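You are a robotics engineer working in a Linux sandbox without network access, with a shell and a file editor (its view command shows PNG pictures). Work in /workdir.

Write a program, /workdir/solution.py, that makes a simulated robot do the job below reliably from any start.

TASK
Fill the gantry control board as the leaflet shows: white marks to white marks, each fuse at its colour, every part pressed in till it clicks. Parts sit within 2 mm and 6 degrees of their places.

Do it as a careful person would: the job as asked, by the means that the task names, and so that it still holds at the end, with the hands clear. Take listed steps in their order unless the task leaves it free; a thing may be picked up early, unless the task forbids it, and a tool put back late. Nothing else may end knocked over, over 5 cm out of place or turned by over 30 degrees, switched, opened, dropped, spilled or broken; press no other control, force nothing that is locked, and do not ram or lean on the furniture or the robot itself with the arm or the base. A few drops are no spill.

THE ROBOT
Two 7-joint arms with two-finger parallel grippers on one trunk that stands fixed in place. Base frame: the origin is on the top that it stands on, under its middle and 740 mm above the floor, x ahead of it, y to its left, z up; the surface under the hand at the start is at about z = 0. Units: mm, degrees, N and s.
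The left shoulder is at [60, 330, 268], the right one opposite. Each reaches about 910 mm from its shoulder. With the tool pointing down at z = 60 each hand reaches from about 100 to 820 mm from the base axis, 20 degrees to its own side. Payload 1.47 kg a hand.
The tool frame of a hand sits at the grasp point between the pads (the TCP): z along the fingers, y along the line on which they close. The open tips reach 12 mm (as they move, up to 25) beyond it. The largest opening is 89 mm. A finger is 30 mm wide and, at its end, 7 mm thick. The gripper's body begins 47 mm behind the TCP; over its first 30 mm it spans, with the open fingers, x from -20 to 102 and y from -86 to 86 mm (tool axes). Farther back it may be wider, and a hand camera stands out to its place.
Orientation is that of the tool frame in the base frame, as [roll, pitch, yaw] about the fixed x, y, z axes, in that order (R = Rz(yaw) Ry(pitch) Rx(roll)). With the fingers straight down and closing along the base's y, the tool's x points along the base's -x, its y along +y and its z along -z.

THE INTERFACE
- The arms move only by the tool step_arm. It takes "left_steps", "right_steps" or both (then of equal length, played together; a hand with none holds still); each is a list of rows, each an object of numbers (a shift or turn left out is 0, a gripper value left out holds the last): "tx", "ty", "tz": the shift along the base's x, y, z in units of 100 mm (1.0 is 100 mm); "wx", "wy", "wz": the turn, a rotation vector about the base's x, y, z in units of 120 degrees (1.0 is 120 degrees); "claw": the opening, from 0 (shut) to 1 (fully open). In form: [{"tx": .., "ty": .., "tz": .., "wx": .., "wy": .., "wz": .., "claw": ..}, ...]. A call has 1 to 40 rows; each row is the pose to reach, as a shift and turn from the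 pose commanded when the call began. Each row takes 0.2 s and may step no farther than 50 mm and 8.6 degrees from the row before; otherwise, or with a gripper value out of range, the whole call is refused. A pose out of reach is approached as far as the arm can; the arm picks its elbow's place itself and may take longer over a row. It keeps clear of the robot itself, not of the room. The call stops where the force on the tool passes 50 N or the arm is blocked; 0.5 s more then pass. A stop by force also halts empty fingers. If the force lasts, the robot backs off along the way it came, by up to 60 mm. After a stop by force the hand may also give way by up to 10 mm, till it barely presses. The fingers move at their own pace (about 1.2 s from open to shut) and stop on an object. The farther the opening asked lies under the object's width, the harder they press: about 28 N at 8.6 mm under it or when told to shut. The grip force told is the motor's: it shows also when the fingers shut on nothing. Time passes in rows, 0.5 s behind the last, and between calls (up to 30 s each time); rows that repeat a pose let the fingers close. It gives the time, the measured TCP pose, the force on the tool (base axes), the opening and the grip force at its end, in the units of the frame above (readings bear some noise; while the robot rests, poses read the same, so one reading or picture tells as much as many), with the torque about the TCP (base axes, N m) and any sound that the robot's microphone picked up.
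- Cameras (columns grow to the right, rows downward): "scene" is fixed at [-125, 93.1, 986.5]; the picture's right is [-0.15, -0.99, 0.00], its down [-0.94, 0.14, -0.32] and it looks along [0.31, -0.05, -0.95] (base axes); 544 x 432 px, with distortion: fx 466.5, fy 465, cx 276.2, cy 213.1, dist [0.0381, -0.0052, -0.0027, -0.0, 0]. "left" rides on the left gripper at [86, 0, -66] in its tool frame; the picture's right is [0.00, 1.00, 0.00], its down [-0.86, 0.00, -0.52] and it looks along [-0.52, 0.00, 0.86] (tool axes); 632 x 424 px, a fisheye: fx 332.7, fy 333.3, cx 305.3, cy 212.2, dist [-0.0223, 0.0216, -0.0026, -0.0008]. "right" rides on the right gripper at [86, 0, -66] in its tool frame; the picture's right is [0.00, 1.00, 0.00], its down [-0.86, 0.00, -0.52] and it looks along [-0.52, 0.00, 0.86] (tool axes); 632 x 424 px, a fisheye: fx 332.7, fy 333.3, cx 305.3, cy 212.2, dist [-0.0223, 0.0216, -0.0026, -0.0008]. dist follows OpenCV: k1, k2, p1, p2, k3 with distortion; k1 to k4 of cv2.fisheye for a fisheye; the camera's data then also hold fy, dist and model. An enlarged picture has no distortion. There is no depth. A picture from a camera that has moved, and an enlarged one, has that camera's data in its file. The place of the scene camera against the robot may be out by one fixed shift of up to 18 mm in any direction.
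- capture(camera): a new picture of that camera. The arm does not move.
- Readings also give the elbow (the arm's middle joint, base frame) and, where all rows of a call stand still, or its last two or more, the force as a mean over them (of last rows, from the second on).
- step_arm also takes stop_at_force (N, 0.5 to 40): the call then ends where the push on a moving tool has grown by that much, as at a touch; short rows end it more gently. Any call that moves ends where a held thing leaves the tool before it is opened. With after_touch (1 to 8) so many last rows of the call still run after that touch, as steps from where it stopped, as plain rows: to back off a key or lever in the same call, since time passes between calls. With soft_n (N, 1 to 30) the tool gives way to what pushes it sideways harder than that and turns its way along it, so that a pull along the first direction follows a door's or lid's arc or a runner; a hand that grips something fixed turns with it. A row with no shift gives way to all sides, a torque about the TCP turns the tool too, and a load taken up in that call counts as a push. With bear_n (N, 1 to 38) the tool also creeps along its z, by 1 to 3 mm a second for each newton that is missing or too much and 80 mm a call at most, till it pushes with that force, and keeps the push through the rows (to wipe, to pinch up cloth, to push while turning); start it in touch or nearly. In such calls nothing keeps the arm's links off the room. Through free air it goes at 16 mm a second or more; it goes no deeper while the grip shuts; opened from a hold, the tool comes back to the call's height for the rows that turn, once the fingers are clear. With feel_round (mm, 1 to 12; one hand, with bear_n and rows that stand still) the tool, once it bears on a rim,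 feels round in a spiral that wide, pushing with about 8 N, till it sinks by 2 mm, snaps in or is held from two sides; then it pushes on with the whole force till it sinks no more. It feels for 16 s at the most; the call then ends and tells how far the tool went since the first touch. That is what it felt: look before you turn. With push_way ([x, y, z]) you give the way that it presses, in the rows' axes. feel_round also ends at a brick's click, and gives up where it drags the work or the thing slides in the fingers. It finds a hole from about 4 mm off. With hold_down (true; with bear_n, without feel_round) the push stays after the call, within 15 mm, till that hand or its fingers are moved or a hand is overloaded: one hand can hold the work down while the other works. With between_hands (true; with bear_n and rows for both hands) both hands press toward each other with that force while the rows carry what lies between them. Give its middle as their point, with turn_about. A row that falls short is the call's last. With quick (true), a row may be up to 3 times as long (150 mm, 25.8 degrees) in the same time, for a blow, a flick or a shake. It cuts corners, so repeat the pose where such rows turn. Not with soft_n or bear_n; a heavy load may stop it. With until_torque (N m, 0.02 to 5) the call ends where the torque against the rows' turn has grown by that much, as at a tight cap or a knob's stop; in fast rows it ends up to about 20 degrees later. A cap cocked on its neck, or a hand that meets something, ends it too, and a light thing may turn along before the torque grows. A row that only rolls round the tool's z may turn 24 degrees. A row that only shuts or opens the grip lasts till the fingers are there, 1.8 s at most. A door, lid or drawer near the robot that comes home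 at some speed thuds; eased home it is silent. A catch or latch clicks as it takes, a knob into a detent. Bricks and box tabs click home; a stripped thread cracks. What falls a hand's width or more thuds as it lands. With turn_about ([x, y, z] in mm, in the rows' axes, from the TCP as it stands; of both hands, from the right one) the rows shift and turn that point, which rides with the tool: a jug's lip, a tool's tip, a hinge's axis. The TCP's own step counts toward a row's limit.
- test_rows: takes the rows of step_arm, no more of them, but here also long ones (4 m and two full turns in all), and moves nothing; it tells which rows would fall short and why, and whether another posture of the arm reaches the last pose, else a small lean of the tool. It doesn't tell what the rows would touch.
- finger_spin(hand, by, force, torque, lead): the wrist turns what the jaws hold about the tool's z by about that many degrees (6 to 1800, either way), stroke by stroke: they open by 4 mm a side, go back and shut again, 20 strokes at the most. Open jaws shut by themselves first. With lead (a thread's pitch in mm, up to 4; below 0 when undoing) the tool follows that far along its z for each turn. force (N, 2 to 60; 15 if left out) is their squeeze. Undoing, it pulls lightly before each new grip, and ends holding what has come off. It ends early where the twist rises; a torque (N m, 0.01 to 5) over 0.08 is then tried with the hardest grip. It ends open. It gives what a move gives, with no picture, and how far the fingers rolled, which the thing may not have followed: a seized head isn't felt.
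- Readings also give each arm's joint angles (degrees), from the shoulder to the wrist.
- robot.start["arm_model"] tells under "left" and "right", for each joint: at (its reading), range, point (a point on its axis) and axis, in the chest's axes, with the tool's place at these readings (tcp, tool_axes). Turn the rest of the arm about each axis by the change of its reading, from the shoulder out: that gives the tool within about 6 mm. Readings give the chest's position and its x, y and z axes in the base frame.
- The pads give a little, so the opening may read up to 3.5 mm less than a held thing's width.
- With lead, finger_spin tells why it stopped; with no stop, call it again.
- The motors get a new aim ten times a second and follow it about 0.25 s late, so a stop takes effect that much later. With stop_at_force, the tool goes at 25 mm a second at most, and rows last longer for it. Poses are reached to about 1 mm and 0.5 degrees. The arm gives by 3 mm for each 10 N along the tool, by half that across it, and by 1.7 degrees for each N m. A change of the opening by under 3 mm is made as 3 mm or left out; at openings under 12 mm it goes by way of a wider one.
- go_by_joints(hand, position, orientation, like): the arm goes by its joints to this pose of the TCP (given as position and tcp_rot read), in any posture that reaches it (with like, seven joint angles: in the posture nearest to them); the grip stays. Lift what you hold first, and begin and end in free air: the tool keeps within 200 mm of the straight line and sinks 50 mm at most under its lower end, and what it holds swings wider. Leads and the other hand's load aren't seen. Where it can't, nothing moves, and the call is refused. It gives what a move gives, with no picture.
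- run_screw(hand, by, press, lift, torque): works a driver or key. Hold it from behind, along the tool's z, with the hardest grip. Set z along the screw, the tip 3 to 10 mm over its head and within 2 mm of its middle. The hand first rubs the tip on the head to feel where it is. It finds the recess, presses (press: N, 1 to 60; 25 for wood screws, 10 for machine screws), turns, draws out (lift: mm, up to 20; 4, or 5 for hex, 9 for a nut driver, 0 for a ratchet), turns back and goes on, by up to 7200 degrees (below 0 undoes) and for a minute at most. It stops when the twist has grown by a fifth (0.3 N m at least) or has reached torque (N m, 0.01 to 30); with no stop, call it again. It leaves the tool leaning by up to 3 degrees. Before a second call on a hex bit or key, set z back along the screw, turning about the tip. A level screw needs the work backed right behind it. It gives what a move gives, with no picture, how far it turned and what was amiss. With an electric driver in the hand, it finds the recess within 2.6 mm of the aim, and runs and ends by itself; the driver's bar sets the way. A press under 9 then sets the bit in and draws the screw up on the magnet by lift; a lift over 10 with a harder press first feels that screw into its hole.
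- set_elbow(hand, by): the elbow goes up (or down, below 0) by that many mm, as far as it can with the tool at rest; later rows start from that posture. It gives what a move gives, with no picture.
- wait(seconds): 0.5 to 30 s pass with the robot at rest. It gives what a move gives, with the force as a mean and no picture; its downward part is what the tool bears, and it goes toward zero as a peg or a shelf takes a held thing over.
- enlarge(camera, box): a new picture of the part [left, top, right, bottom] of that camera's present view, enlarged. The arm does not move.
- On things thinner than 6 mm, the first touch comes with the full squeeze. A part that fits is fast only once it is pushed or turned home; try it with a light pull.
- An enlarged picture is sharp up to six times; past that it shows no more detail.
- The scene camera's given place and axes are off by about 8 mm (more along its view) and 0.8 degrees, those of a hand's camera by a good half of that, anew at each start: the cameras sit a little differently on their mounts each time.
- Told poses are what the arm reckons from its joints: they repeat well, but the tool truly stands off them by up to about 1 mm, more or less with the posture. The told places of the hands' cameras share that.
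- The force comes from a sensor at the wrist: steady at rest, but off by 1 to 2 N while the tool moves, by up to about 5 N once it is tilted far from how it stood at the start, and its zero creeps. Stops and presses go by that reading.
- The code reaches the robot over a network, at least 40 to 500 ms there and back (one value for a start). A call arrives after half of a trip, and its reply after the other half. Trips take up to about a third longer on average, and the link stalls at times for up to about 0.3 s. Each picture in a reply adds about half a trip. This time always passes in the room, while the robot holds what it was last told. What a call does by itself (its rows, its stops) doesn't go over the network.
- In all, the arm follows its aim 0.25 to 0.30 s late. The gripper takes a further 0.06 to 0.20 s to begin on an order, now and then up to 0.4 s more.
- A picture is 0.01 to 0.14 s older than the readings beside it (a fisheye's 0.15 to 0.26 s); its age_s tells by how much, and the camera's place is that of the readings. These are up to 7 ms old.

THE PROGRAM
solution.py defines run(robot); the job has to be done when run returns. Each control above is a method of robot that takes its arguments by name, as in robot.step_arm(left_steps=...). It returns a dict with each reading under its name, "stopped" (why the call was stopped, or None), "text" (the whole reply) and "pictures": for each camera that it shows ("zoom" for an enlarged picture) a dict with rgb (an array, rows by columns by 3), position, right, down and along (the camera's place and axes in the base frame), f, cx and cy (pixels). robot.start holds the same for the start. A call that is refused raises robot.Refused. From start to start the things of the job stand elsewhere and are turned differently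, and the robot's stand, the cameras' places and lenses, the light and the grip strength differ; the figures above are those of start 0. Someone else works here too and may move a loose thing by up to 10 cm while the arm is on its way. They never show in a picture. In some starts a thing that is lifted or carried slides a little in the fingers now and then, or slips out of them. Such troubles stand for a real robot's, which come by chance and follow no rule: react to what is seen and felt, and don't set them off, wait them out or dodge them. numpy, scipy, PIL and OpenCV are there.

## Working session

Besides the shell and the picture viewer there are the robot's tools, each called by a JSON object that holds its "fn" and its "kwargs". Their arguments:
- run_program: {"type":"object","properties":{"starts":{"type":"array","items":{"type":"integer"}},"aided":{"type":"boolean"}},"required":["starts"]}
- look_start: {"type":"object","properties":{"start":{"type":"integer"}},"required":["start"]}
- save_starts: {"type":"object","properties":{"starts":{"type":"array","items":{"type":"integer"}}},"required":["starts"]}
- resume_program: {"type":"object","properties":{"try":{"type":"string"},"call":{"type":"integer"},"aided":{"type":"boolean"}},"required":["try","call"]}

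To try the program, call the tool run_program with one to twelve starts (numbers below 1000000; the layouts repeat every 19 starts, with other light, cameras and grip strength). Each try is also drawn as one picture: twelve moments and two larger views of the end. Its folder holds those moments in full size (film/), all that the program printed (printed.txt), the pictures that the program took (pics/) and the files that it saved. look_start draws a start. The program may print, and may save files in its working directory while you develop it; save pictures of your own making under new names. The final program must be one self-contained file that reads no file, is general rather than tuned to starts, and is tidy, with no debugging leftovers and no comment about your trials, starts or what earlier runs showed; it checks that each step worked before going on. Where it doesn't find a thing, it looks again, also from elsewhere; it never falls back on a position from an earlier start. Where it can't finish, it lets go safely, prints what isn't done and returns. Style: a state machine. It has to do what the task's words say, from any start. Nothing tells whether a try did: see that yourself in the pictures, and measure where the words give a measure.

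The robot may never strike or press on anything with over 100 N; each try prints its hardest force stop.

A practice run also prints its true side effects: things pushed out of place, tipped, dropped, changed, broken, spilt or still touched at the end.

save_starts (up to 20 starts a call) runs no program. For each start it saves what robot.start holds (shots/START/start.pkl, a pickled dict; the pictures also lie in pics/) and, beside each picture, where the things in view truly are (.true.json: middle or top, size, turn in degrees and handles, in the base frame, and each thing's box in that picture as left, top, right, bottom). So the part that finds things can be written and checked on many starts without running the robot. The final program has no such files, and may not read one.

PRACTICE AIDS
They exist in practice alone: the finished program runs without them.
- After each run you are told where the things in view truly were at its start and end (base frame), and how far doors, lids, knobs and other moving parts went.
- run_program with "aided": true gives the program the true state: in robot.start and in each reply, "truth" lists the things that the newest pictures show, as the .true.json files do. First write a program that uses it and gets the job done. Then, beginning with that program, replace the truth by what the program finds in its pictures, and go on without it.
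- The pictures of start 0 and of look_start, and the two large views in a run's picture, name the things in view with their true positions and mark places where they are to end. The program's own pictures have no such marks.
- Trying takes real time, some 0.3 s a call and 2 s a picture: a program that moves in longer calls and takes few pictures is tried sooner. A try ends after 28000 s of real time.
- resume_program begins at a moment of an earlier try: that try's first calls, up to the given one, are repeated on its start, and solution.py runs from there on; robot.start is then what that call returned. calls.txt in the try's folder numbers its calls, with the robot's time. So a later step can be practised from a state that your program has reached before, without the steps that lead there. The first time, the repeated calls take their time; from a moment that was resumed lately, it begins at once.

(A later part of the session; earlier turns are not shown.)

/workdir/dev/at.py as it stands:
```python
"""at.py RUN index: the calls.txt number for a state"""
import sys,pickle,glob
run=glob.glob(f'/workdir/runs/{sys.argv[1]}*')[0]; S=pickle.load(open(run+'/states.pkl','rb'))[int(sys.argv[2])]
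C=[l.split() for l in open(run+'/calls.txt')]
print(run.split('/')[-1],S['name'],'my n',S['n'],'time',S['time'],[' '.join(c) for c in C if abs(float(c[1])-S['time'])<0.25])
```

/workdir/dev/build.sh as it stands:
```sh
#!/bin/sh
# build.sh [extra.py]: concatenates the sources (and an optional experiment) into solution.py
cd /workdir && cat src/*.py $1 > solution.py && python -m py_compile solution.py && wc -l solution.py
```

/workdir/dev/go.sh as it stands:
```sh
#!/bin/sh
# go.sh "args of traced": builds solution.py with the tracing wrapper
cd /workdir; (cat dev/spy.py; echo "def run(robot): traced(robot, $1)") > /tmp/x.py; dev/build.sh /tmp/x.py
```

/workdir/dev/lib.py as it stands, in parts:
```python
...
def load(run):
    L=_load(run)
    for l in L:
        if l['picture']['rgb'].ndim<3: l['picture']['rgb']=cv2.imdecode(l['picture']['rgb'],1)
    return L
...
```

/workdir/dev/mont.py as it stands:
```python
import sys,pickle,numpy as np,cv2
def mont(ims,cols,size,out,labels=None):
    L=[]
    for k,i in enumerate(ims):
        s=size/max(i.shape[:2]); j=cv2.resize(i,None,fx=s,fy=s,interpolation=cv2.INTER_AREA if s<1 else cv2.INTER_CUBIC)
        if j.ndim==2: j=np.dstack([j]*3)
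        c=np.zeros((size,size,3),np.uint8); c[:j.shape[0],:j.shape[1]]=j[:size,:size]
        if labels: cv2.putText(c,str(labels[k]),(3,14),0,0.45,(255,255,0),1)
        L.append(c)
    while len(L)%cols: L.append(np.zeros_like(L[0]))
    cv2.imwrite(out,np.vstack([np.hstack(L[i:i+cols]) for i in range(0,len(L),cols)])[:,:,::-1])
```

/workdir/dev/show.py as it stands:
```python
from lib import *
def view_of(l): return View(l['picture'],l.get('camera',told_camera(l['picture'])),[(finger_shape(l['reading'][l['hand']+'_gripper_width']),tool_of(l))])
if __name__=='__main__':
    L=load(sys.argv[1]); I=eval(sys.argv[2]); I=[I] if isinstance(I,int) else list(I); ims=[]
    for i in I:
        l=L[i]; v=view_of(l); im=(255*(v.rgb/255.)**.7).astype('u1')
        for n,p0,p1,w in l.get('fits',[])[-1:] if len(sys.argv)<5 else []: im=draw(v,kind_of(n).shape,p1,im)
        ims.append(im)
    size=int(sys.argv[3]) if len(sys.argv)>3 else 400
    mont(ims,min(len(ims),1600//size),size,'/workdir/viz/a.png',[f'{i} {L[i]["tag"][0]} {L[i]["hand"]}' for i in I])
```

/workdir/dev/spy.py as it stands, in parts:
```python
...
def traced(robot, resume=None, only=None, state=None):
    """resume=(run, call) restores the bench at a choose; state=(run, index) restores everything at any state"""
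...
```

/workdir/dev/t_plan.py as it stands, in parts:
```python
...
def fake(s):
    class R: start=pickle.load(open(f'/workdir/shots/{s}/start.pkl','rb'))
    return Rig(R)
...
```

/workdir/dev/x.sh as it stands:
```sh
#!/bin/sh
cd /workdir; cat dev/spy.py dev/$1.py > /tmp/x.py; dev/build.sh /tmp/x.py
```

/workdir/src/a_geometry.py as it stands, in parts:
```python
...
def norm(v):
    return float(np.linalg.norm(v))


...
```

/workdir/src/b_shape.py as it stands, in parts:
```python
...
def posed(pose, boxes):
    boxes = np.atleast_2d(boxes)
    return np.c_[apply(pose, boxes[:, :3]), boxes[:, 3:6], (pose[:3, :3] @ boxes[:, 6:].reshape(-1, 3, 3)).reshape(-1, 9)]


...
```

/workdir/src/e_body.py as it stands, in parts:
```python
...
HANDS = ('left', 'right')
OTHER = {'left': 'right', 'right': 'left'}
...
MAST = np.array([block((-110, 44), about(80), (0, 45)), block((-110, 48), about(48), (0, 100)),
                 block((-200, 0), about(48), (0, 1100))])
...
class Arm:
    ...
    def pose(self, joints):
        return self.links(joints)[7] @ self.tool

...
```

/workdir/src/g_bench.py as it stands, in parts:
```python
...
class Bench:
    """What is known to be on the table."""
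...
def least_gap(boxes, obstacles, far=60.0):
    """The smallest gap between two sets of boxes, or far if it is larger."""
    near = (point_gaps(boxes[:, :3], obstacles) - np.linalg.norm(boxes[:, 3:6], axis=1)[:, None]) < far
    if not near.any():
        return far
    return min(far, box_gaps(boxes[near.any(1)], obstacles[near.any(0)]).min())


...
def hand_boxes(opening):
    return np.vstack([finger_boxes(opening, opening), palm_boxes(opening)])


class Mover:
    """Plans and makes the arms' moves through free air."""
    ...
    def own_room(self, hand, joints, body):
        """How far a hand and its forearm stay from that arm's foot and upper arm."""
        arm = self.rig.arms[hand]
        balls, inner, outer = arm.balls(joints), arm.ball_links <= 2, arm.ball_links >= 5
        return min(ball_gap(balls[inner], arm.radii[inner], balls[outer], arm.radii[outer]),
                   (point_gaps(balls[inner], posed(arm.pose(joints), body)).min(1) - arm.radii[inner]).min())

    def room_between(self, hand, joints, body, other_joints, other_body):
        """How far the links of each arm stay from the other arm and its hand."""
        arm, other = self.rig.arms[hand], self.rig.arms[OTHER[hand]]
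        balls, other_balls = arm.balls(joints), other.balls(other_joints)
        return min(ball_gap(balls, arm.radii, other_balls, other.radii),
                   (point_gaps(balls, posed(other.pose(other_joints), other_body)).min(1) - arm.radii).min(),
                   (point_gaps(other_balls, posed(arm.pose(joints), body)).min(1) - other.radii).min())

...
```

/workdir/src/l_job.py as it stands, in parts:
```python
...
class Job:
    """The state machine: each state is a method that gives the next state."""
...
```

```bash
cd /workdir/dev; python - <<'E'
from lib import *
S=pickle.load(open('/workdir/runs/024_start0/states.pkl','rb'))
for i in (26,27,28,29,30,118,135,136,137,139,140,144,150):
    r=S[i]['reading']; print(i,S[i]['name'],*[(np.array(r[h+'_position']),np.array(r[h+'_joint angles']).round()) for h in HANDS])
st=pickle.load(open('/workdir/runs/024_start0/start.pkl','rb')); print(st['arm_model']['right']['range'])
E
python show.py 024_start0 '[27,28,29,30,31,33,34,35,36,38,39]' 400
```

```text
26 approach (array([366.3, 441.5, 318.2]), array([-20., -30.,  -0., 130.,   0.,  80.,  60.])) (array([302.5, 125.4,  87.7]), array([ 62.,  19.,  -0., 117.,  -1.,  43.,  63.]))
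27 pick (array([366.3, 441.5, 318.2]), array([-20., -30.,  -0., 130.,   0.,  80.,  60.])) (array([129.1, 205.9,  61.1]), array([ 80.,  22.,   1., 121.,  15.,  28., 129.]))
28 route (array([366.3, 441.5, 318.2]), array([-20., -30.,  -0., 130.,   0.,  80.,  60.])) (array([125.6, 210.3,  69.4]), array([ 81.,  22.,   1., 120.,  14.,  30., 131.]))
29 insert (array([366.3, 441.5, 318.2]), array([-20., -30.,  -0., 130.,   0.,  80.,  60.])) (array([125.5, 210.4,  69.3]), array([ 81.,  22.,   1., 120.,  14.,  30., 131.]))
30 recover (array([366.3, 441.5, 318.2]), array([-20., -30.,  -0., 130.,   0.,  80.,  60.])) (array([125.4, 210.4,  74.3]), array([ 81.,  21.,   1., 120.,  14.,  30., 131.]))
118 insert (array([291.1,  87.5, 131.7]), array([  34.,  -25.,   -4.,  167.,   72.,   39., -120.])) (array([289.7,  -0.6, 105. ]), array([ 45.,  -8.,   3., 156.,  99.,  29., -42.]))
135 route (array([286.7,  89.5, 123.1]), array([ 39., -30.,  -3., 174., 107.,  30.,  17.])) (array([290.7,   0.5, 105.2]), array([ 36.,   4.,   5., 171., -25., -42.,  17.]))
136 insert (array([286.8,  89.2, 123.1]), array([ 39., -30.,  -3., 174., 107.,  30.,  17.])) (array([290.7,   0.5, 105.3]), array([ 36.,   4.,   5., 171., -25., -42.,  17.]))
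137 recover (array([366.8, 440.8, 318.1]), array([-19., -30.,  -1., 130.,  -0.,  80.,  18.])) (array([289.8,  -0.2, 255.2]), array([  32.,  -22.,    1.,  145., -122.,  -27.,  117.]))
139 lay_down (array([366.7, 440.8, 318.1]), array([-19., -30.,  -1., 130.,  -0.,  80.,  18.])) (array([289.8,  -0. , 255.2]), array([  32.,  -22.,    1.,  145., -122.,  -27.,  117.]))
140 recover (array([366.8, 440.7, 318.1]), array([-19., -30.,  -1., 130.,  -0.,  80.,  18.])) (array([289.8,   0.3, 405.3]), array([  15.,  -24.,   17.,  116., -141.,  -51.,  148.]))
144 lay_down (array([366.7, 440.8, 318.1]), array([-19., -30.,  -1., 130.,  -0.,  80.,  18.])) (array([290.2,  -0.1, 505. ]), array([   7.,  -18.,   24.,   92., -147.,  -66.,  159.]))
150 recover (array([366.7, 440.8, 318.1]), array([-19., -30.,  -1., 130.,  -0.,  80.,  18.])) (array([290.2,  -0.1, 504.9]), array([   7.,  -18.,   24.,   92., -147.,  -66.,  159.]))
[[-175.0, 175.0], [-116.0, 118.0], [-175.0, 175.0], [-3.0, 181.0], [-175.0, 175.0], [-95.0, 178.0], [-175.0, 175.0]]
```

View /workdir/viz/a.png

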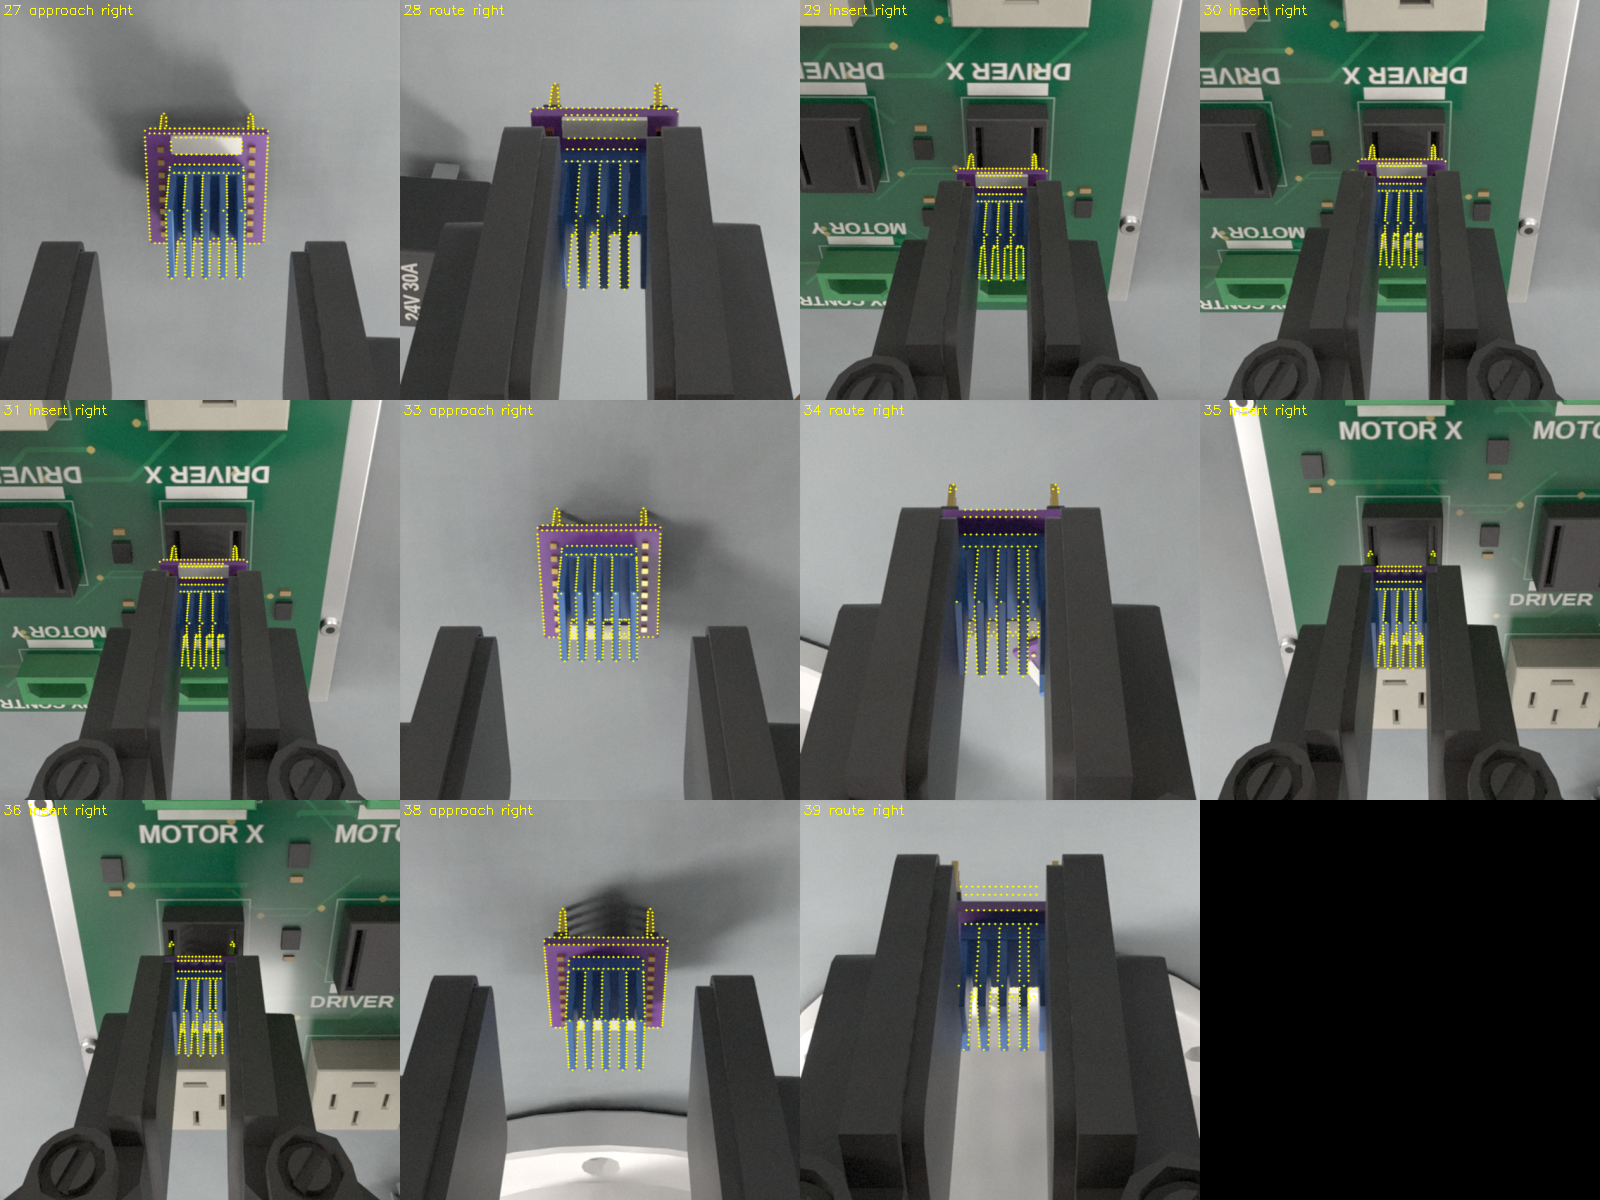

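```bash
cd /workdir; python dev/at.py 024_start0 136; python dev/at.py 024_start0 26; python dev/at.py 024_start0 14; dev/go.sh "only=[]"
```

```text
024_start0 insert my n 560 time 794.5 ['559 794.5 s wait', '560 794.6 s enlarge']
024_start0 approach my n 169 time 238.0 ['168 238.0 s wait', '169 238.1 s enlarge']
024_start0 insert my n 114 time 163.8 ['113 163.8 s wait', '114 163.8 s enlarge']
2371 solution.py
```

{"fn": "run_program", "kwargs": {"starts": [1]}}

```text
start 1: the program ran to its end; ended at 185 s after 166 calls; force stops 0; side effects: none; picture: runs/025_start1/film.png
truly, at the start (base frame, mm): purple stepper driver middle [491.0, 310.0, 12.0], turned -59.0 degrees; green terminal block middle [263.0, 43.0, 7.0], turned -7.0 degrees; purple stepper driver middle [179.0, 215.0, 12.0], turned 16.0 degrees; green terminal block middle [505.0, 262.0, 12.0], turned 79.0 degrees; purple stepper driver middle [144.0, 394.0, 12.0], turned 19.0 degrees; green terminal block middle [273.0, -142.0, 12.0], turned 102.0 degrees; red fuse middle [219.0, 42.0, 3.0], turned 139.0 degrees; blue fuse middle [294.0, -18.0, 3.0], turned 7.0 degrees; yellow fuse middle [201.0, -121.0, 3.0], turned -80.0 degrees; black relay middle [327.0, 357.0, 18.0], turned 24.0 degrees; black relay middle [325.0, 470.0, 18.0], turned 13.0 degrees; blue processor module middle [224.0, 374.0, 10.0], turned 157.0 degrees; brown capacitor middle [256.0, -31.0, 9.0], turned -1.0 degrees; dark output flange middle [352.0, 700.0, 26.0], turned -80.0 degrees; pink parts holder middle [385.0, -45.0, 8.0], turned -90.0 degrees; teal lobed disc middle [246.0, 646.0, 5.0], turned -58.0 degrees
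truly, at the end (base frame, mm): purple stepper driver middle [491.0, 310.0, 12.0], turned -59.0 degrees; green terminal block middle [263.0, 43.0, 7.0], turned -7.0 degrees; purple stepper driver middle [179.0, 215.0, 12.0], turned 16.0 degrees; green terminal block middle [505.0, 262.0, 12.0], turned 79.0 degrees; purple stepper driver middle [144.0, 394.0, 12.0], turned 19.0 degrees; green terminal block middle [273.0, -142.0, 12.0], turned 102.0 degrees; red fuse middle [219.0, 42.0, 3.0], turned 139.0 degrees; blue fuse middle [294.0, -18.0, 3.0], turned 7.0 degrees; yellow fuse middle [201.0, -121.0, 3.0], turned -80.0 degrees; black relay middle [327.0, 357.0, 18.0], turned 24.0 degrees; black relay middle [325.0, 470.0, 18.0], turned 13.0 degrees; blue processor module middle [224.0, 374.0, 10.0], turned 157.0 degrees; brown capacitor middle [256.0, -31.0, 9.0], turned -1.0 degrees; wooden puzzle frame middle [365.0, -490.0, 9.0], turned -90.0 degrees; pink puzzle piece middle [390.0, -325.0, 16.0], turned 176.0 degrees; red puzzle piece middle [280.0, -330.0, 16.0], turned 10.0 degrees
Survey: the right hand cannot get there (go_by_joints was refused: it found no way there; nothing moved).
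Survey: the right hand cannot get there (go_by_joints was refused: it found no way there; nothing moved).
Survey: the right hand cannot get there (go_by_joints was refused: it found no way there; nothing moved).
Not done: PROCESSOR, DRIVER X, DRIVER Y, DRIVER Z, MOTOR X, MOTOR Y, MOTOR Z, 2200 uF, 20 A, 15 A, 10 A, RELAY A, RELAY B
time 185.1 real 148 seated 0
```

```bash
cd /workdir/dev; cat > t_moves.py <<'E'
from lib import *
from t_plan import fake
def rows(run):
    s=int(run.split('start')[1]); rig=fake(s%19); mover=Mover(rig,Bench())
    for m in pickle.load(open(f'/workdir/runs/{run}/moves.pkl','rb')):
        h=m['k']['hand']; arm=rig.arms[h]; a=np.array(m['last'][h+'_joint angles']); b=np.array(m['k']['like']); o=np.array(m['last'][OTHER[h]+'_joint angles'])
        J=np.linspace(a,b,25); P=np.array([arm.pose(j)[:3,3] for j in J]); line=np.linspace(P[0],P[-1],60)
        dev=np.linalg.norm(P[:,None]-line,axis=2).min(1).max(); sink=min(P[0,2],P[-1,2])-P[:,2].min()
        body=hand_boxes(m['last'][h+'_gripper_width']); ob=hand_boxes(m['last'][OTHER[h]+'_gripper_width'])
        own=[mover.own_room(h,j,body) for j in J]; bet=[mover.room_between(h,j,body,o,ob) for j in J]
        mast=[least_gap(posed(arm.pose(j),body),MAST,200) for j in J]
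        yield dict(ok=m['ok'],h=h,a=a,b=b,dev=dev,sink=sink,own=own,bet=bet,mast=mast,after=np.array(m.get('after',b)),took=m.get('took',0),P=P,o=o)
if __name__=='__main__':
  for run in sys.argv[2:]:
    for r in rows(run):
        if sys.argv[1]=='all' or not r['ok'] or np.abs(r['after']-r['b']).max()>10:
            print('ok ' if r['ok'] else 'REF',r['h'][0],r['a'].round().astype(int),r['b'].round().astype(int),f"dev {r['dev']:.0f} sink {r['sink']:.0f} own {r['own'][0]:.0f}/{min(r['own']):.0f}/{r['own'][-1]:.0f} bet {r['bet'][0]:.0f}/{min(r['bet']):.0f}/{r['bet'][-1]:.0f} mast {min(r['mast']):.0f} off {np.abs(r['after']-r['b']).max():.0f} t {r['took']:.1f}",r['P'][-1].round())
E
python t_moves.py all 025_start1 | head -40
```

```text
ok  r [  32   11   10   89   -2   81 -138] [-20 -30   0 130   0  80 -60] dev 77 sink 0 own 246/177/177 bet 282/282/381 mast 200 off 0 t 2.5 [ 366. -441.  318.]
ok  l [-49 -21  16 122   6  78 145] [-20 -40   0 136 -13 118 158] dev 18 sink 6 own 191/39/39 bet 381/361/364 mast 200 off 1 t 1.9 [158. 425. 325.]
ok  l [-19 -40   0 136 -13 118 158] [ 16 -37   1 139 -35  90 110] dev 30 sink 8 own 39/39/141 bet 364/364/401 mast 200 off 3 t 2.1 [340. 397. 325.]
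ok  l [ 13 -37   3 139 -34  89 109] [  9   0   0 107 -37  82 108] dev 15 sink 0 own 141/141/222 bet 399/388/388 mast 200 off 1 t 2.0 [530. 397. 325.]
ok  l [  8   0   1 107 -37  82 107] [ 33  17   0  84 -31 100 123] dev 15 sink 0 own 221/221/254 bet 388/353/353 mast 200 off 0 t 2.4 [530. 182. 325.]
ok  l [ 33  16   0  84 -31 100 123] [ 48 -12   0 116 -25 104 138] dev 15 sink 0 own 254/194/194 bet 355/306/308 mast 200 off 1 t 2.5 [340. 182. 325.]
ok  l [ 49 -12  -1 116 -25 104 138] [ 56 -20   0 124 -10 114 140] dev 4 sink 0 own 194/109/109 bet 307/274/274 mast 170 off 5 t 1.5 [214. 182. 314.]
ok  l [ 51 -20   4 124 -10 114 139] [-20 -29   0 121   0  88  60] dev 51 sink 0 own 109/109/196 bet 273/273/370 mast 170 off 0 t 2.7 [366. 441. 368.]
ok  l [-20 -29   0 121   0  88  60] [-20 -30   0 130   0  80  60] dev 1 sink 0 own 196/178/178 bet 370/369/369 mast 200 off 0 t 1.2 [366. 441. 318.]
ok  r [-20 -30   0 130   0  80 -60] [  52  -12    0  118   29   99 -130] dev 97 sink 7 own 177/177/201 bet 369/149/149 mast 104 off 1 t 2.5 [158.  -5. 325.]
ok  r [  53  -12   -1  118   29   99 -129] [  34   19    0   79   22  113 -143] dev 18 sink 0 own 201/201/260 bet 148/148/290 mast 104 off 2 t 1.8 [368.  -5. 325.]
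ok  r [  33   19    2   79   21  113 -142] [ 20   3   0 106  40  63 -86] dev 26 sink 8 own 259/224/224 bet 290/290/386 mast 200 off 7 t 2.5 [530. -33. 325.]
ok  r [ 27   4  -7 106  40  63 -86] [  -7    0    0  108   37   81 -106] dev 13 sink 1 own 226/220/220 bet 385/385/389 mast 200 off 19 t 2.5 [ 530. -248.  325.]
ok  r [  12   -1  -19  108   37   80 -106] [ -12  -38   -1  140   36   88 -108] dev 22 sink 0 own 225/133/133 bet 389/373/373 mast 200 off 0 t 2.6 [ 340. -248.  325.]
ok  r [ -12  -38   -1  140   36   88 -108] [  22  -39    0  136   15  117 -155] dev 29 sink 8 own 134/46/46 bet 373/343/343 mast 193 off 0 t 2.2 [ 158. -220.  325.]
ok  r [  22  -38    0  136   15  117 -155] [  73   15    0  107    0   58 -143] dev 84 sink 0 own 46/46/221 bet 344/19/19 mast 158 off 1 t 3.2 [219. 178. 175.]
REF r [  74   15   -1  107    0   58 -144] [ 73  19   0 102   0  60 -71] dev 0 sink 0 own 221/221/230 bet 20/-23/-23 mast 150 off 0 t 0.0 [219. 202. 175.]
ok  r [  74   15   -1  107    0   58 -144] [ 73  16   0  97   0  67 -71] dev 1 sink 0 own 221/221/238 bet 20/-20/-19 mast 151 off 1 t 2.8 [219. 202. 225.]
REF r [ 74  17  -1  96   0  67 -71] [ 73  19   0 102   0  60 -71] dev 1 sink 0 own 239/230/230 bet -18/-23/-23 mast 185 off 0 t 0.0 [219. 202. 175.]
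REF r [ 74  17  -1  96   0  67 -71] [ 73  19   0 102   0  60 -71] dev 1 sink 0 own 239/230/230 bet -18/-23/-23 mast 185 off 0 t 0.0 [219. 202. 175.]
ok  r [ 74  17  -1  96   0  67 -71] [ 73  16   0  97   0  67 -71] dev 0 sink 0 own 239/238/238 bet -18/-19/-19 mast 190 off 1 t 1.0 [219. 202. 225.]
REF r [ 74  17  -1  96   0  67 -71] [ 73  19   0 102   0  60 -71] dev 1 sink 0 own 239/230/230 bet -18/-23/-23 mast 185 off 0 t 0.0 [219. 202. 175.]
REF r [ 74  16  -1  90   0  75 -71] [ 73  19   0 102   0  60 -71] dev 3 sink 0 own 247/230/230 bet 2/-23/-23 mast 185 off 0 t 0.0 [219. 202. 175.]
REF r [ 74  16  -1  90   0  75 -71] [ 73  19   0 102   0  60 -71] dev 3 sink 0 own 247/230/230 bet 2/-23/-23 mast 185 off 0 t 0.0 [219. 202. 175.]
ok  r [ 74  16  -1  90   0  75 -71] [ 73  16   0  97   0  67 -71] dev 1 sink 0 own 247/238/238 bet 2/-19/-19 mast 190 off 0 t 1.3 [219. 202. 225.]
REF r [ 73  17   0  96   0  67 -71] [ 73  19   0 102   0  60 -71] dev 1 sink 0 own 238/230/230 bet -19/-23/-23 mast 185 off 0 t 0.0 [219. 202. 175.]
ok  r [ 72  16   1  82   0  82 -71] [-20 -30   0 130   0  80 -60] dev 158 sink 0 own 256/177/177 bet 23/23/369 mast 190 off 0 t 2.8 [ 366. -441.  318.]
ok  l [-20 -30   0 130   0  80  60] [ -2 -80   2 154 -27 107  79] dev 26 sink 0 own 179/52/52 bet 369/367/395 mast 200 off 0 t 2.0 [149. 450. 325.]
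ok  l [ -2 -80   2 154 -27 107  79] [  9 -57   1 150 -33  85 105] dev 10 sink 0 own 52/52/100 bet 395/395/400 mast 200 off 2 t 2.5 [291. 425. 323.]
ok  l [  6 -57   2 151 -32  84 103] [  3 -16   0 124 -35  70 108] dev 18 sink 0 own 100/100/189 bet 398/389/389 mast 200 off 2 t 2.1 [481. 425. 323.]
ok  l [  1 -16   2 124 -35  69 108] [ 25   2   0 101 -26  87 121] dev 13 sink 0 own 189/189/230 bet 387/387/392 mast 200 off 5 t 2.4 [511. 235. 325.]
ok  l [ 20   2   5 102 -26  87 120] [ 34 -19   0 121 -21  97 124] dev 7 sink 0 own 229/183/183 bet 390/385/385 mast 200 off 0 t 2.5 [359. 235. 325.]
ok  l [ 34 -20   1 122 -21  96 124] [ 65 -47   0 138  -9 115 152] dev 23 sink 0 own 182/35/35 bet 385/298/298 mast 147 off 5 t 1.8 [149. 235. 325.]
ok  l [ 60 -47   4 138  -8 115 149] [-20 -30   0 130   0  80  60] dev 68 sink 2 own 35/35/178 bet 298/298/369 mast 147 off 0 t 2.8 [366. 441. 318.]
ok  r [-20 -30   0 130   0  80 -60] [  55    5    0  100   28  106 -122] dev 106 sink 3 own 178/178/232 bet 369/113/113 mast 131 off 3 t 2.5 [178.  48. 319.]
ok  r [  52    5    3  100   28  105 -122] [  44   11    0   87   17  105 -133] dev 5 sink 0 own 232/232/250 bet 113/113/234 mast 131 off 1 t 1.4 [319.  23. 325.]
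ok  r [  45   11   -1   87   17  105 -133] [ 30  -6   0 118  32  49 -81] dev 27 sink 8 own 250/202/202 bet 235/235/331 mast 200 off 0 t 2.3 [481.  -5. 323.]
ok  r [ 30  -6   0 118  32  50 -80] [  4  -7   0 114  29  71 -96] dev 12 sink 1 own 202/202/209 bet 331/331/389 mast 200 off 1 t 1.7 [ 511. -195.  325.]
ok  r [  6  -7  -1 114  29  71 -96] [  6 -33  -1 135  28  80 -89] dev 7 sink 0 own 210/167/167 bet 389/389/393 mast 200 off 0 t 1.9 [ 359. -195.  325.]
ok  r [  6 -33  -1 135  28  80 -89] [  41  -49    0  140   16  113 -134] dev 37 sink 2 own 167/33/33 bet 393/299/300 mast 121 off 2 t 2.1 [ 109. -192.  325.]Exception ignored on flushing sys.stdout:
BrokenPipeError: [Errno 32] Broken pipe
```

```bash
cd /workdir; cat > dev/x_ref.py <<'E'
Job.MOST_STATES = 10**6
def run(robot):
    old = Job.recover; n=[0]
    def recover(self):
        n[0]+=1
        return old(self) if n[0]<3 else None
    Job.recover = recover
    traced(robot, state=('024_start0', 136))
E
dev/x.sh x_ref
```

```text
2378 solution.py
```

{"fn": "resume_program", "kwargs": {"try": "024_start0", "call": 560}}

```text
start 0: the program ran to its end; ended at 1545 s after 497 calls; force stops 8, the hardest at 70 N; side effects: gearbox leaflet was pushed out of place; picture: runs/026_start0/film.png
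truly, at the start (base frame, mm): purple stepper driver middle [117.0, 226.0, 12.0], turned -151.0 degrees; green terminal block middle [575.0, -215.0, 12.0], turned 99.0 degrees; purple stepper driver middle [84.0, 151.0, 12.0], turned -47.0 degrees; green terminal block middle [249.0, -136.0, 12.0], turned 177.0 degrees; purple stepper driver middle [259.0, 252.0, 12.0], turned -65.0 degrees; green terminal block middle [399.0, -85.0, 7.0], turned 83.0 degrees; red fuse middle [149.0, -100.0, 3.0], turned 109.0 degrees; blue fuse middle [161.0, -231.0, 3.0], turned 3.0 degrees; yellow fuse middle [466.0, -212.0, 3.0], turned -87.0 degrees; black relay middle [344.0, 241.0, 18.0], turned -160.0 degrees; black relay middle [147.0, 31.0, 18.0], turned 35.0 degrees; blue processor module middle [403.0, -5.0, 10.0], turned -108.0 degrees; brown capacitor middle [410.0, -118.0, 9.0], turned -81.0 degrees; pink parts holder middle [335.0, -195.0, 8.0], turned -90.0 degrees; control board leaflet middle [569.0, 52.0, 133.0], turned -90.0 degrees; white puzzle piece middle [380.0, -368.0, 16.0], turned 96.0 degrees
truly, at the end (base frame, mm): purple stepper driver middle [301.0, 77.0, 26.0], turned -90.0 degrees; green terminal block middle [351.0, 77.0, 27.0], turned -90.0 degrees; purple stepper driver middle [301.0, 29.0, 26.0], turned -90.0 degrees; green terminal block middle [351.0, 125.0, 27.0], turned -90.0 degrees; purple stepper driver middle [301.0, 125.0, 26.0], turned -90.0 degrees; green terminal block middle [351.0, 29.0, 26.0], turned -90.0 degrees; red fuse middle [149.0, -100.0, 3.0], turned 109.0 degrees; blue fuse middle [161.0, -231.0, 3.0], turned 3.0 degrees; yellow fuse middle [245.0, -34.0, 24.0], turned -90.0 degrees; black relay middle [344.0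, 241.0, 18.0], turned -160.0 degrees; black relay middle [147.0, 31.0, 18.0], turned 35.0 degrees; blue processor module middle [317.0, -58.0, 24.0], turned -89.0 degrees; brown capacitor middle [303.0, -117.0, 9.0], turned 83.0 degrees; pink puzzle piece middle [340.0, -475.0, 16.0], turned 176.0 degrees; white puzzle piece middle [380.0, -368.0, 16.0], turned 96.0 degrees; red puzzle piece middle [230.0, -480.0, 16.0], turned 10.0 degrees
2200 uF: the capacitor has slipped in the right hand.
2200 uF: the left hand was stopped (left hand): the held thing left the tool; the commanded pose is now the measured one.
15 A: the left hand cannot get there (go_by_joints was refused: it found no way there; nothing moved).
time 1545.0 real 721 seated 8
```

```bash
cd /workdir/dev; python t_moves.py all 026_start0 | head -40
```

```text
ok  l [ 38 -30  -2 174 107  30  17] [-20 -30   0 130   0  80  17] dev 110 sink 0 own 25/25/178 bet 136/127/255 mast 187 off 1 t 3.8 [366. 441. 318.]
ok  r [ 34 -10   1 169 -49 -29  38] [ 49  -3   0 138   1  45 140] dev 53 sink 6 own 57/57/161 bet 244/244/252 mast 182 off 7 t 2.8 [327. -16. 133.]
ok  r [ 43  -3   7 138   1  45 140] [ 49   3   0 140   1  36 140] dev 1 sink 0 own 159/155/155 bet 252/252/254 mast 200 off 7 t 0.9 [327. -16.  83.]
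ok  r [ 42  -2   7 139   1  42 140] [ 72  -2   0 108 -33  93 121] dev 17 sink 0 own 157/157/220 bet 252/146/146 mast 185 off 21 t 1.9 [307.   6. 326.]
ok  r [ 52  -3  20 108 -32  93 120] [ 76  -7   0 148 -30  72 136] dev 19 sink 0 own 215/137/137 bet 147/105/133 mast 105 off 3 t 4.1 [ 223. -119.  116.]
ok  r [ 73  -7   3 148 -30  72 136] [ 41   0   0 137  -4  74 121] dev 6 sink 1 own 136/136/161 bet 133/133/308 mast 105 off 15 t 1.9 [ 281. -157.  112.]
ok  r [ 56   0 -15 138  -4  74 121] [-20 -30   0 130   0  80  60] dev 56 sink 0 own 165/165/178 bet 308/308/370 mast 200 off 0 t 24.6 [ 366. -441.  318.]
ok  l [-19 -30   0 130   0  80  18] [  72   17    0  117    0   46 -112] dev 155 sink 0 own 177/177/203 bet 370/52/52 mast 131 off 3 t 3.4 [ 218. -156.  105.]
ok  l [  69   17    3  117   -1   46 -112] [  72   22    0  119    0   39 -112] dev 1 sink 0 own 202/200/200 bet 52/52/66 mast 117 off 3 t 1.0 [ 218. -156.   55.]
ok  l [  69   22    3  119   -2   39 -111] [  69   22    3  119   -2   39 -111] dev 0 sink 0 own 199/199/199 bet 66/66/66 mast 117 off 0 t 1.3 [ 217. -156.   54.]
ok  l [  67   18    5  118   -2   45 -111] [ 45 -23   0 165 113  25  19] dev 32 sink 0 own 201/70/70 bet 54/39/310 mast 127 off 120 t 5.0 [298.  44. 137.]
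ok  l [ 72  13   2 113  -7  61 -60] [-20 -30   0 130   0  80 -60] dev 142 sink 0 own 210/178/178 bet 14/14/369 mast 137 off 1 t 2.6 [366. 441. 318.]
ok  r [-20 -30   0 130   0  80  60] [ 56 -81   2 158  -6  67  13] dev 54 sink 0 own 178/114/114 bet 369/302/302 mast 159 off 1 t 2.4 [ 208. -137.  368.]
ok  r [ 56 -81   2 158  -5  66  12] [-20 -30   0 130   0  80  12] dev 54 sink 0 own 113/113/178 bet 302/302/369 mast 159 off 1 t 5.3 [ 366. -441.  318.]
ok  l [-21 -30   1 130   0  80 -60] [ -32  -27   -1  165   42   50 -104] dev 20 sink 0 own 177/80/80 bet 369/368/368 mast 200 off 0 t 2.3 [338. 396. 121.]
ok  l [ -32  -27   -1  165   42   50 -104] [  -8  -30    0  165   10   46 -106] dev 6 sink 3 own 80/80/81 bet 368/368/379 mast 200 off 1 t 2.6 [335. 346. 119.]
ok  l [  -8  -31    0  165   11   46 -107] [-45 -51  -1 155  37  80 -99] dev 13 sink 0 own 80/80/110 bet 379/305/305 mast 200 off 0 t 3.9 [319. 397. 285.]
ok  l [-44 -51  -1 155  37  79 -98] [ -59  -31   -1  170   39   68 -125] dev 17 sink 0 own 111/57/57 bet 307/307/367 mast 200 off 3 t 3.5 [257. 412. 116.]
ok  l [ -56  -31   -4  170   38   67 -124] [ -19  -11    0  148   13   68 -106] dev 3 sink 0 own 55/55/135 bet 368/368/385 mast 200 off 1 t 1.9 [312. 369. 114.]
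ok  l [ -19  -11   -1  148   13   68 -106] [ -48  -32    0  140   24  101 -139] dev 12 sink 0 own 135/94/94 bet 385/360/360 mast 200 off 4 t 3.6 [268. 403. 284.]
ok  l [ -44  -32   -3  140   23  100 -138] [ -18   17    0  116   34   57 -131] dev 38 sink 0 own 96/96/205 bet 362/362/404 mast 200 off 1 t 3.9 [555. 388. 122.]
ok  l [ -19   17    1  116   34   58 -131] [ -33   32    1  106   55   73 -102] dev 6 sink 0 own 205/205/223 bet 405/405/413 mast 200 off 4 t 1.8 [569. 445. 100.]
ok  l [ -31   29    1  108   51   70 -105] [ -39   26    1  123   73   71 -135] dev 3 sink 0 own 220/191/191 bet 411/411/418 mast 200 off 0 t 1.6 [529. 447.  92.]
ok  l [ -39   26    1  123   73   71 -135] [ -24   16    0   92   34   89 -120] dev 16 sink 0 own 191/191/244 bet 418/408/408 mast 200 off 4 t 3.7 [564. 405. 285.]
ok  l [ -27   16    4   92   33   89 -119] [ -17   27    0  100   28   69 -118] dev 7 sink 0 own 243/233/233 bet 410/404/404 mast 200 off 1 t 2.6 [588. 386. 122.]
ok  l [ -18   27    1  100   28   68 -118] [ -34   33    1  106   59   73 -107] dev 9 sink 0 own 232/223/223 bet 404/404/413 mast 200 off 3 t 1.9 [576. 447.  98.]
ok  l [ -32   32    0  106   55   72 -108] [ -33   61    1   62   46  106 -130] dev 14 sink 0 own 223/223/273 bet 412/411/411 mast 200 off 22 t 1.6 [595. 452.  91.]
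ok  l [ -32   44    0   85   48   87 -126] [-23  32   1  98  38  68 -76] dev 3 sink 2 own 253/236/236 bet 411/406/406 mast 200 off 0 t 1.8 [608. 419. 110.]
ok  l [-23  32   1  97  38  68 -76] [-19  -7   0 124  43  54 -88] dev 13 sink 0 own 237/190/190 bet 406/388/388 mast 200 off 2 t 4.3 [558. 395. 285.]
ok  l [-21  -7   2 124  43  54 -88] [-16  16   1 120  45  43 -91] dev 8 sink 0 own 190/190/197 bet 389/389/403 mast 200 off 3 t 2.6 [589. 395. 121.]
ok  l [-19  16   4 121  45  43 -92] [ -36   27    1  110   63   76 -112] dev 12 sink 4 own 196/196/217 bet 404/404/415 mast 200 off 0 t 2.6 [575. 449. 145.]
ok  l [ -36   27    1  110   63   76 -112] [ -35   33    1  109   64   73 -117] dev 1 sink 0 own 217/217/218 bet 415/414/414 mast 200 off 1 t 1.7 [575. 449.  95.]
ok  l [ -36   33    2  109   64   73 -117] [ -23   20    0   86   34   90 -118] dev 12 sink 0 own 218/218/252 bet 415/407/407 mast 200 off 1 t 3.9 [590. 403. 285.]
ok  l [ -24   20    1   86   34   90 -118] [-20 -30   0 130   0  80 -60] dev 16 sink 0 own 252/178/178 bet 407/370/370 mast 200 off 1 t 2.9 [366. 441. 318.]
ok  r [-19 -30   0 130   0  80  12] [ 48 -31   1 170 -43  30  85] dev 70 sink 0 own 178/53/53 bet 369/286/286 mast 187 off 1 t 3.0 [ 294. -120.  123.]
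ok  r [ 48 -31   1 170 -43  30  86] [ 74   0   0 145 -48  63  96] dev 4 sink 0 own 53/53/144 bet 286/119/119 mast 124 off 4 t 2.6 [279. -65. 106.]
ok  r [ 70   0   4 145 -48  62  96] [ 70 -22   0 134 -33  87 123] dev 16 sink 0 own 143/143/169 bet 121/120/190 mast 125 off 6 t 3.6 [ 283. -100.  285.]
ok  r [ 64 -23   5 134 -32  86 121] [-20 -30   0 130   0  80  60] dev 45 sink 1 own 167/167/178 bet 191/191/369 mast 161 off 0 t 3.6 [ 366. -441.  318.]
ok  l [-21 -30   1 130   0  80 -60] [ -40  -33    0  165   19   72 -139] dev 17 sink 0 own 178/57/57 bet 369/360/360 mast 200 off 0 t 2.9 [234. 386. 122.]
ok  l [ -40  -33   -1  165   19   72 -138] [ -73    1    0  152   31   80 -134] dev 1 sink 0 own 57/57/75 bet 360/360/449 mast 200 off 5 t 2.7 [221. 447.  97.]Traceback (most recent call last):
  File "/workdir/dev/t_moves.py", line 17, in <module>
    print('ok ' if r['ok'] else 'REF',r['h'][0],r['a'].round().astype(int),r['b'].round().astype(int),f"dev {r['dev']:.0f} sink {r['sink']:.0f} own {r['own'][0]:.0f}/{min(r['own']):.0f}/{r['own'][-1]:.0f} bet {r['bet'][0]:.0f}/{min(r['bet']):.0f}/{r['bet'][-1]:.0f} mast {min(r['mast']):.0f} off {np.abs(r['after']-r['b']).max():.0f} t {r['took']:.1f}",r['P'][-1].round())
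    ~~~~~^^^^^^^^^^^^^^^^^^^^^^^^^^^^^^^^^^^^^^^^^^^^^^^^^^^^^^^^^^^^^^^^^^^^^^^^^^^^^^^^^^^^^^^^^^^^^^^^^^^^^^^^^^^^^^^^^^^^^^^^^^^^^^^^^^^^^^^^^^^^^^^^^^^^^^^^^^^^^^^^^^^^^^^^^^^^^^^^^^^^^^^^^^^^^^^^^^^^^^^^^^^^^^^^^^^^^^^^^^^^^^^^^^^^^^^^^^^^^^^^^^^^^^^^^^^^^^^^^^^^^^^^^^^^^^^^^^^^^^^^^^^^^^^^^^^^^^^^^^^^^^^^^^^^^^^^^^^^^^^^^^^^^^^^^^^^^^^^^^^^^^^^^^^^^^^^^^^^^^^^^^^
BrokenPipeError: [Errno 32] Broken pipe
```

```bash
cd /workdir; wc -l src/*.py; ls dev runs
```

```text
   106 src/a_geometry.py
   176 src/b_shape.py
   174 src/c_kit.py
   150 src/d_vision.py
   123 src/e_body.py
   138 src/f_rig.py
   224 src/g_bench.py
   328 src/h_finding.py
   146 src/i_scout.py
   255 src/j_grasp.py
   248 src/k_hands.py
   181 src/l_job.py
  2249 total
dev:
__pycache__
at.py
ba0.py
build.sh
ed.py
fb.py
fitdims.py
fp.py
go.sh
h.py
kin0.py
lib.py
mont.py
show.py
spy.py
t_bench.py
t_cal.py
t_flat.py
t_follow.py
t_ik.py
t_miss.py
t_moves.py
t_parts.py
t_parts2.py
t_plan.py
t_roll.py
t_self.py
t_self2.py
t_why.py
tab.py
tr.sh
x.sh
x_ref.py
x_round.py
x_scan.py
x_self.py
x_survey.py

runs:
002_start1
003_start4
004_start4
005_start4
006_start4
007_start4
008_start11
009_start11
010_start12
010_start13
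011_start13
012_start13
013_start11
013_start15
013_start18
013_start2
013_start6
013_start8
014_start11
014_start6
015_start4
016_start4
017_start4
018_start4
019_start4
020_start4
021_start4
022_start4
023_start4
024_start0
024_start1
025_start1
026_start0
```

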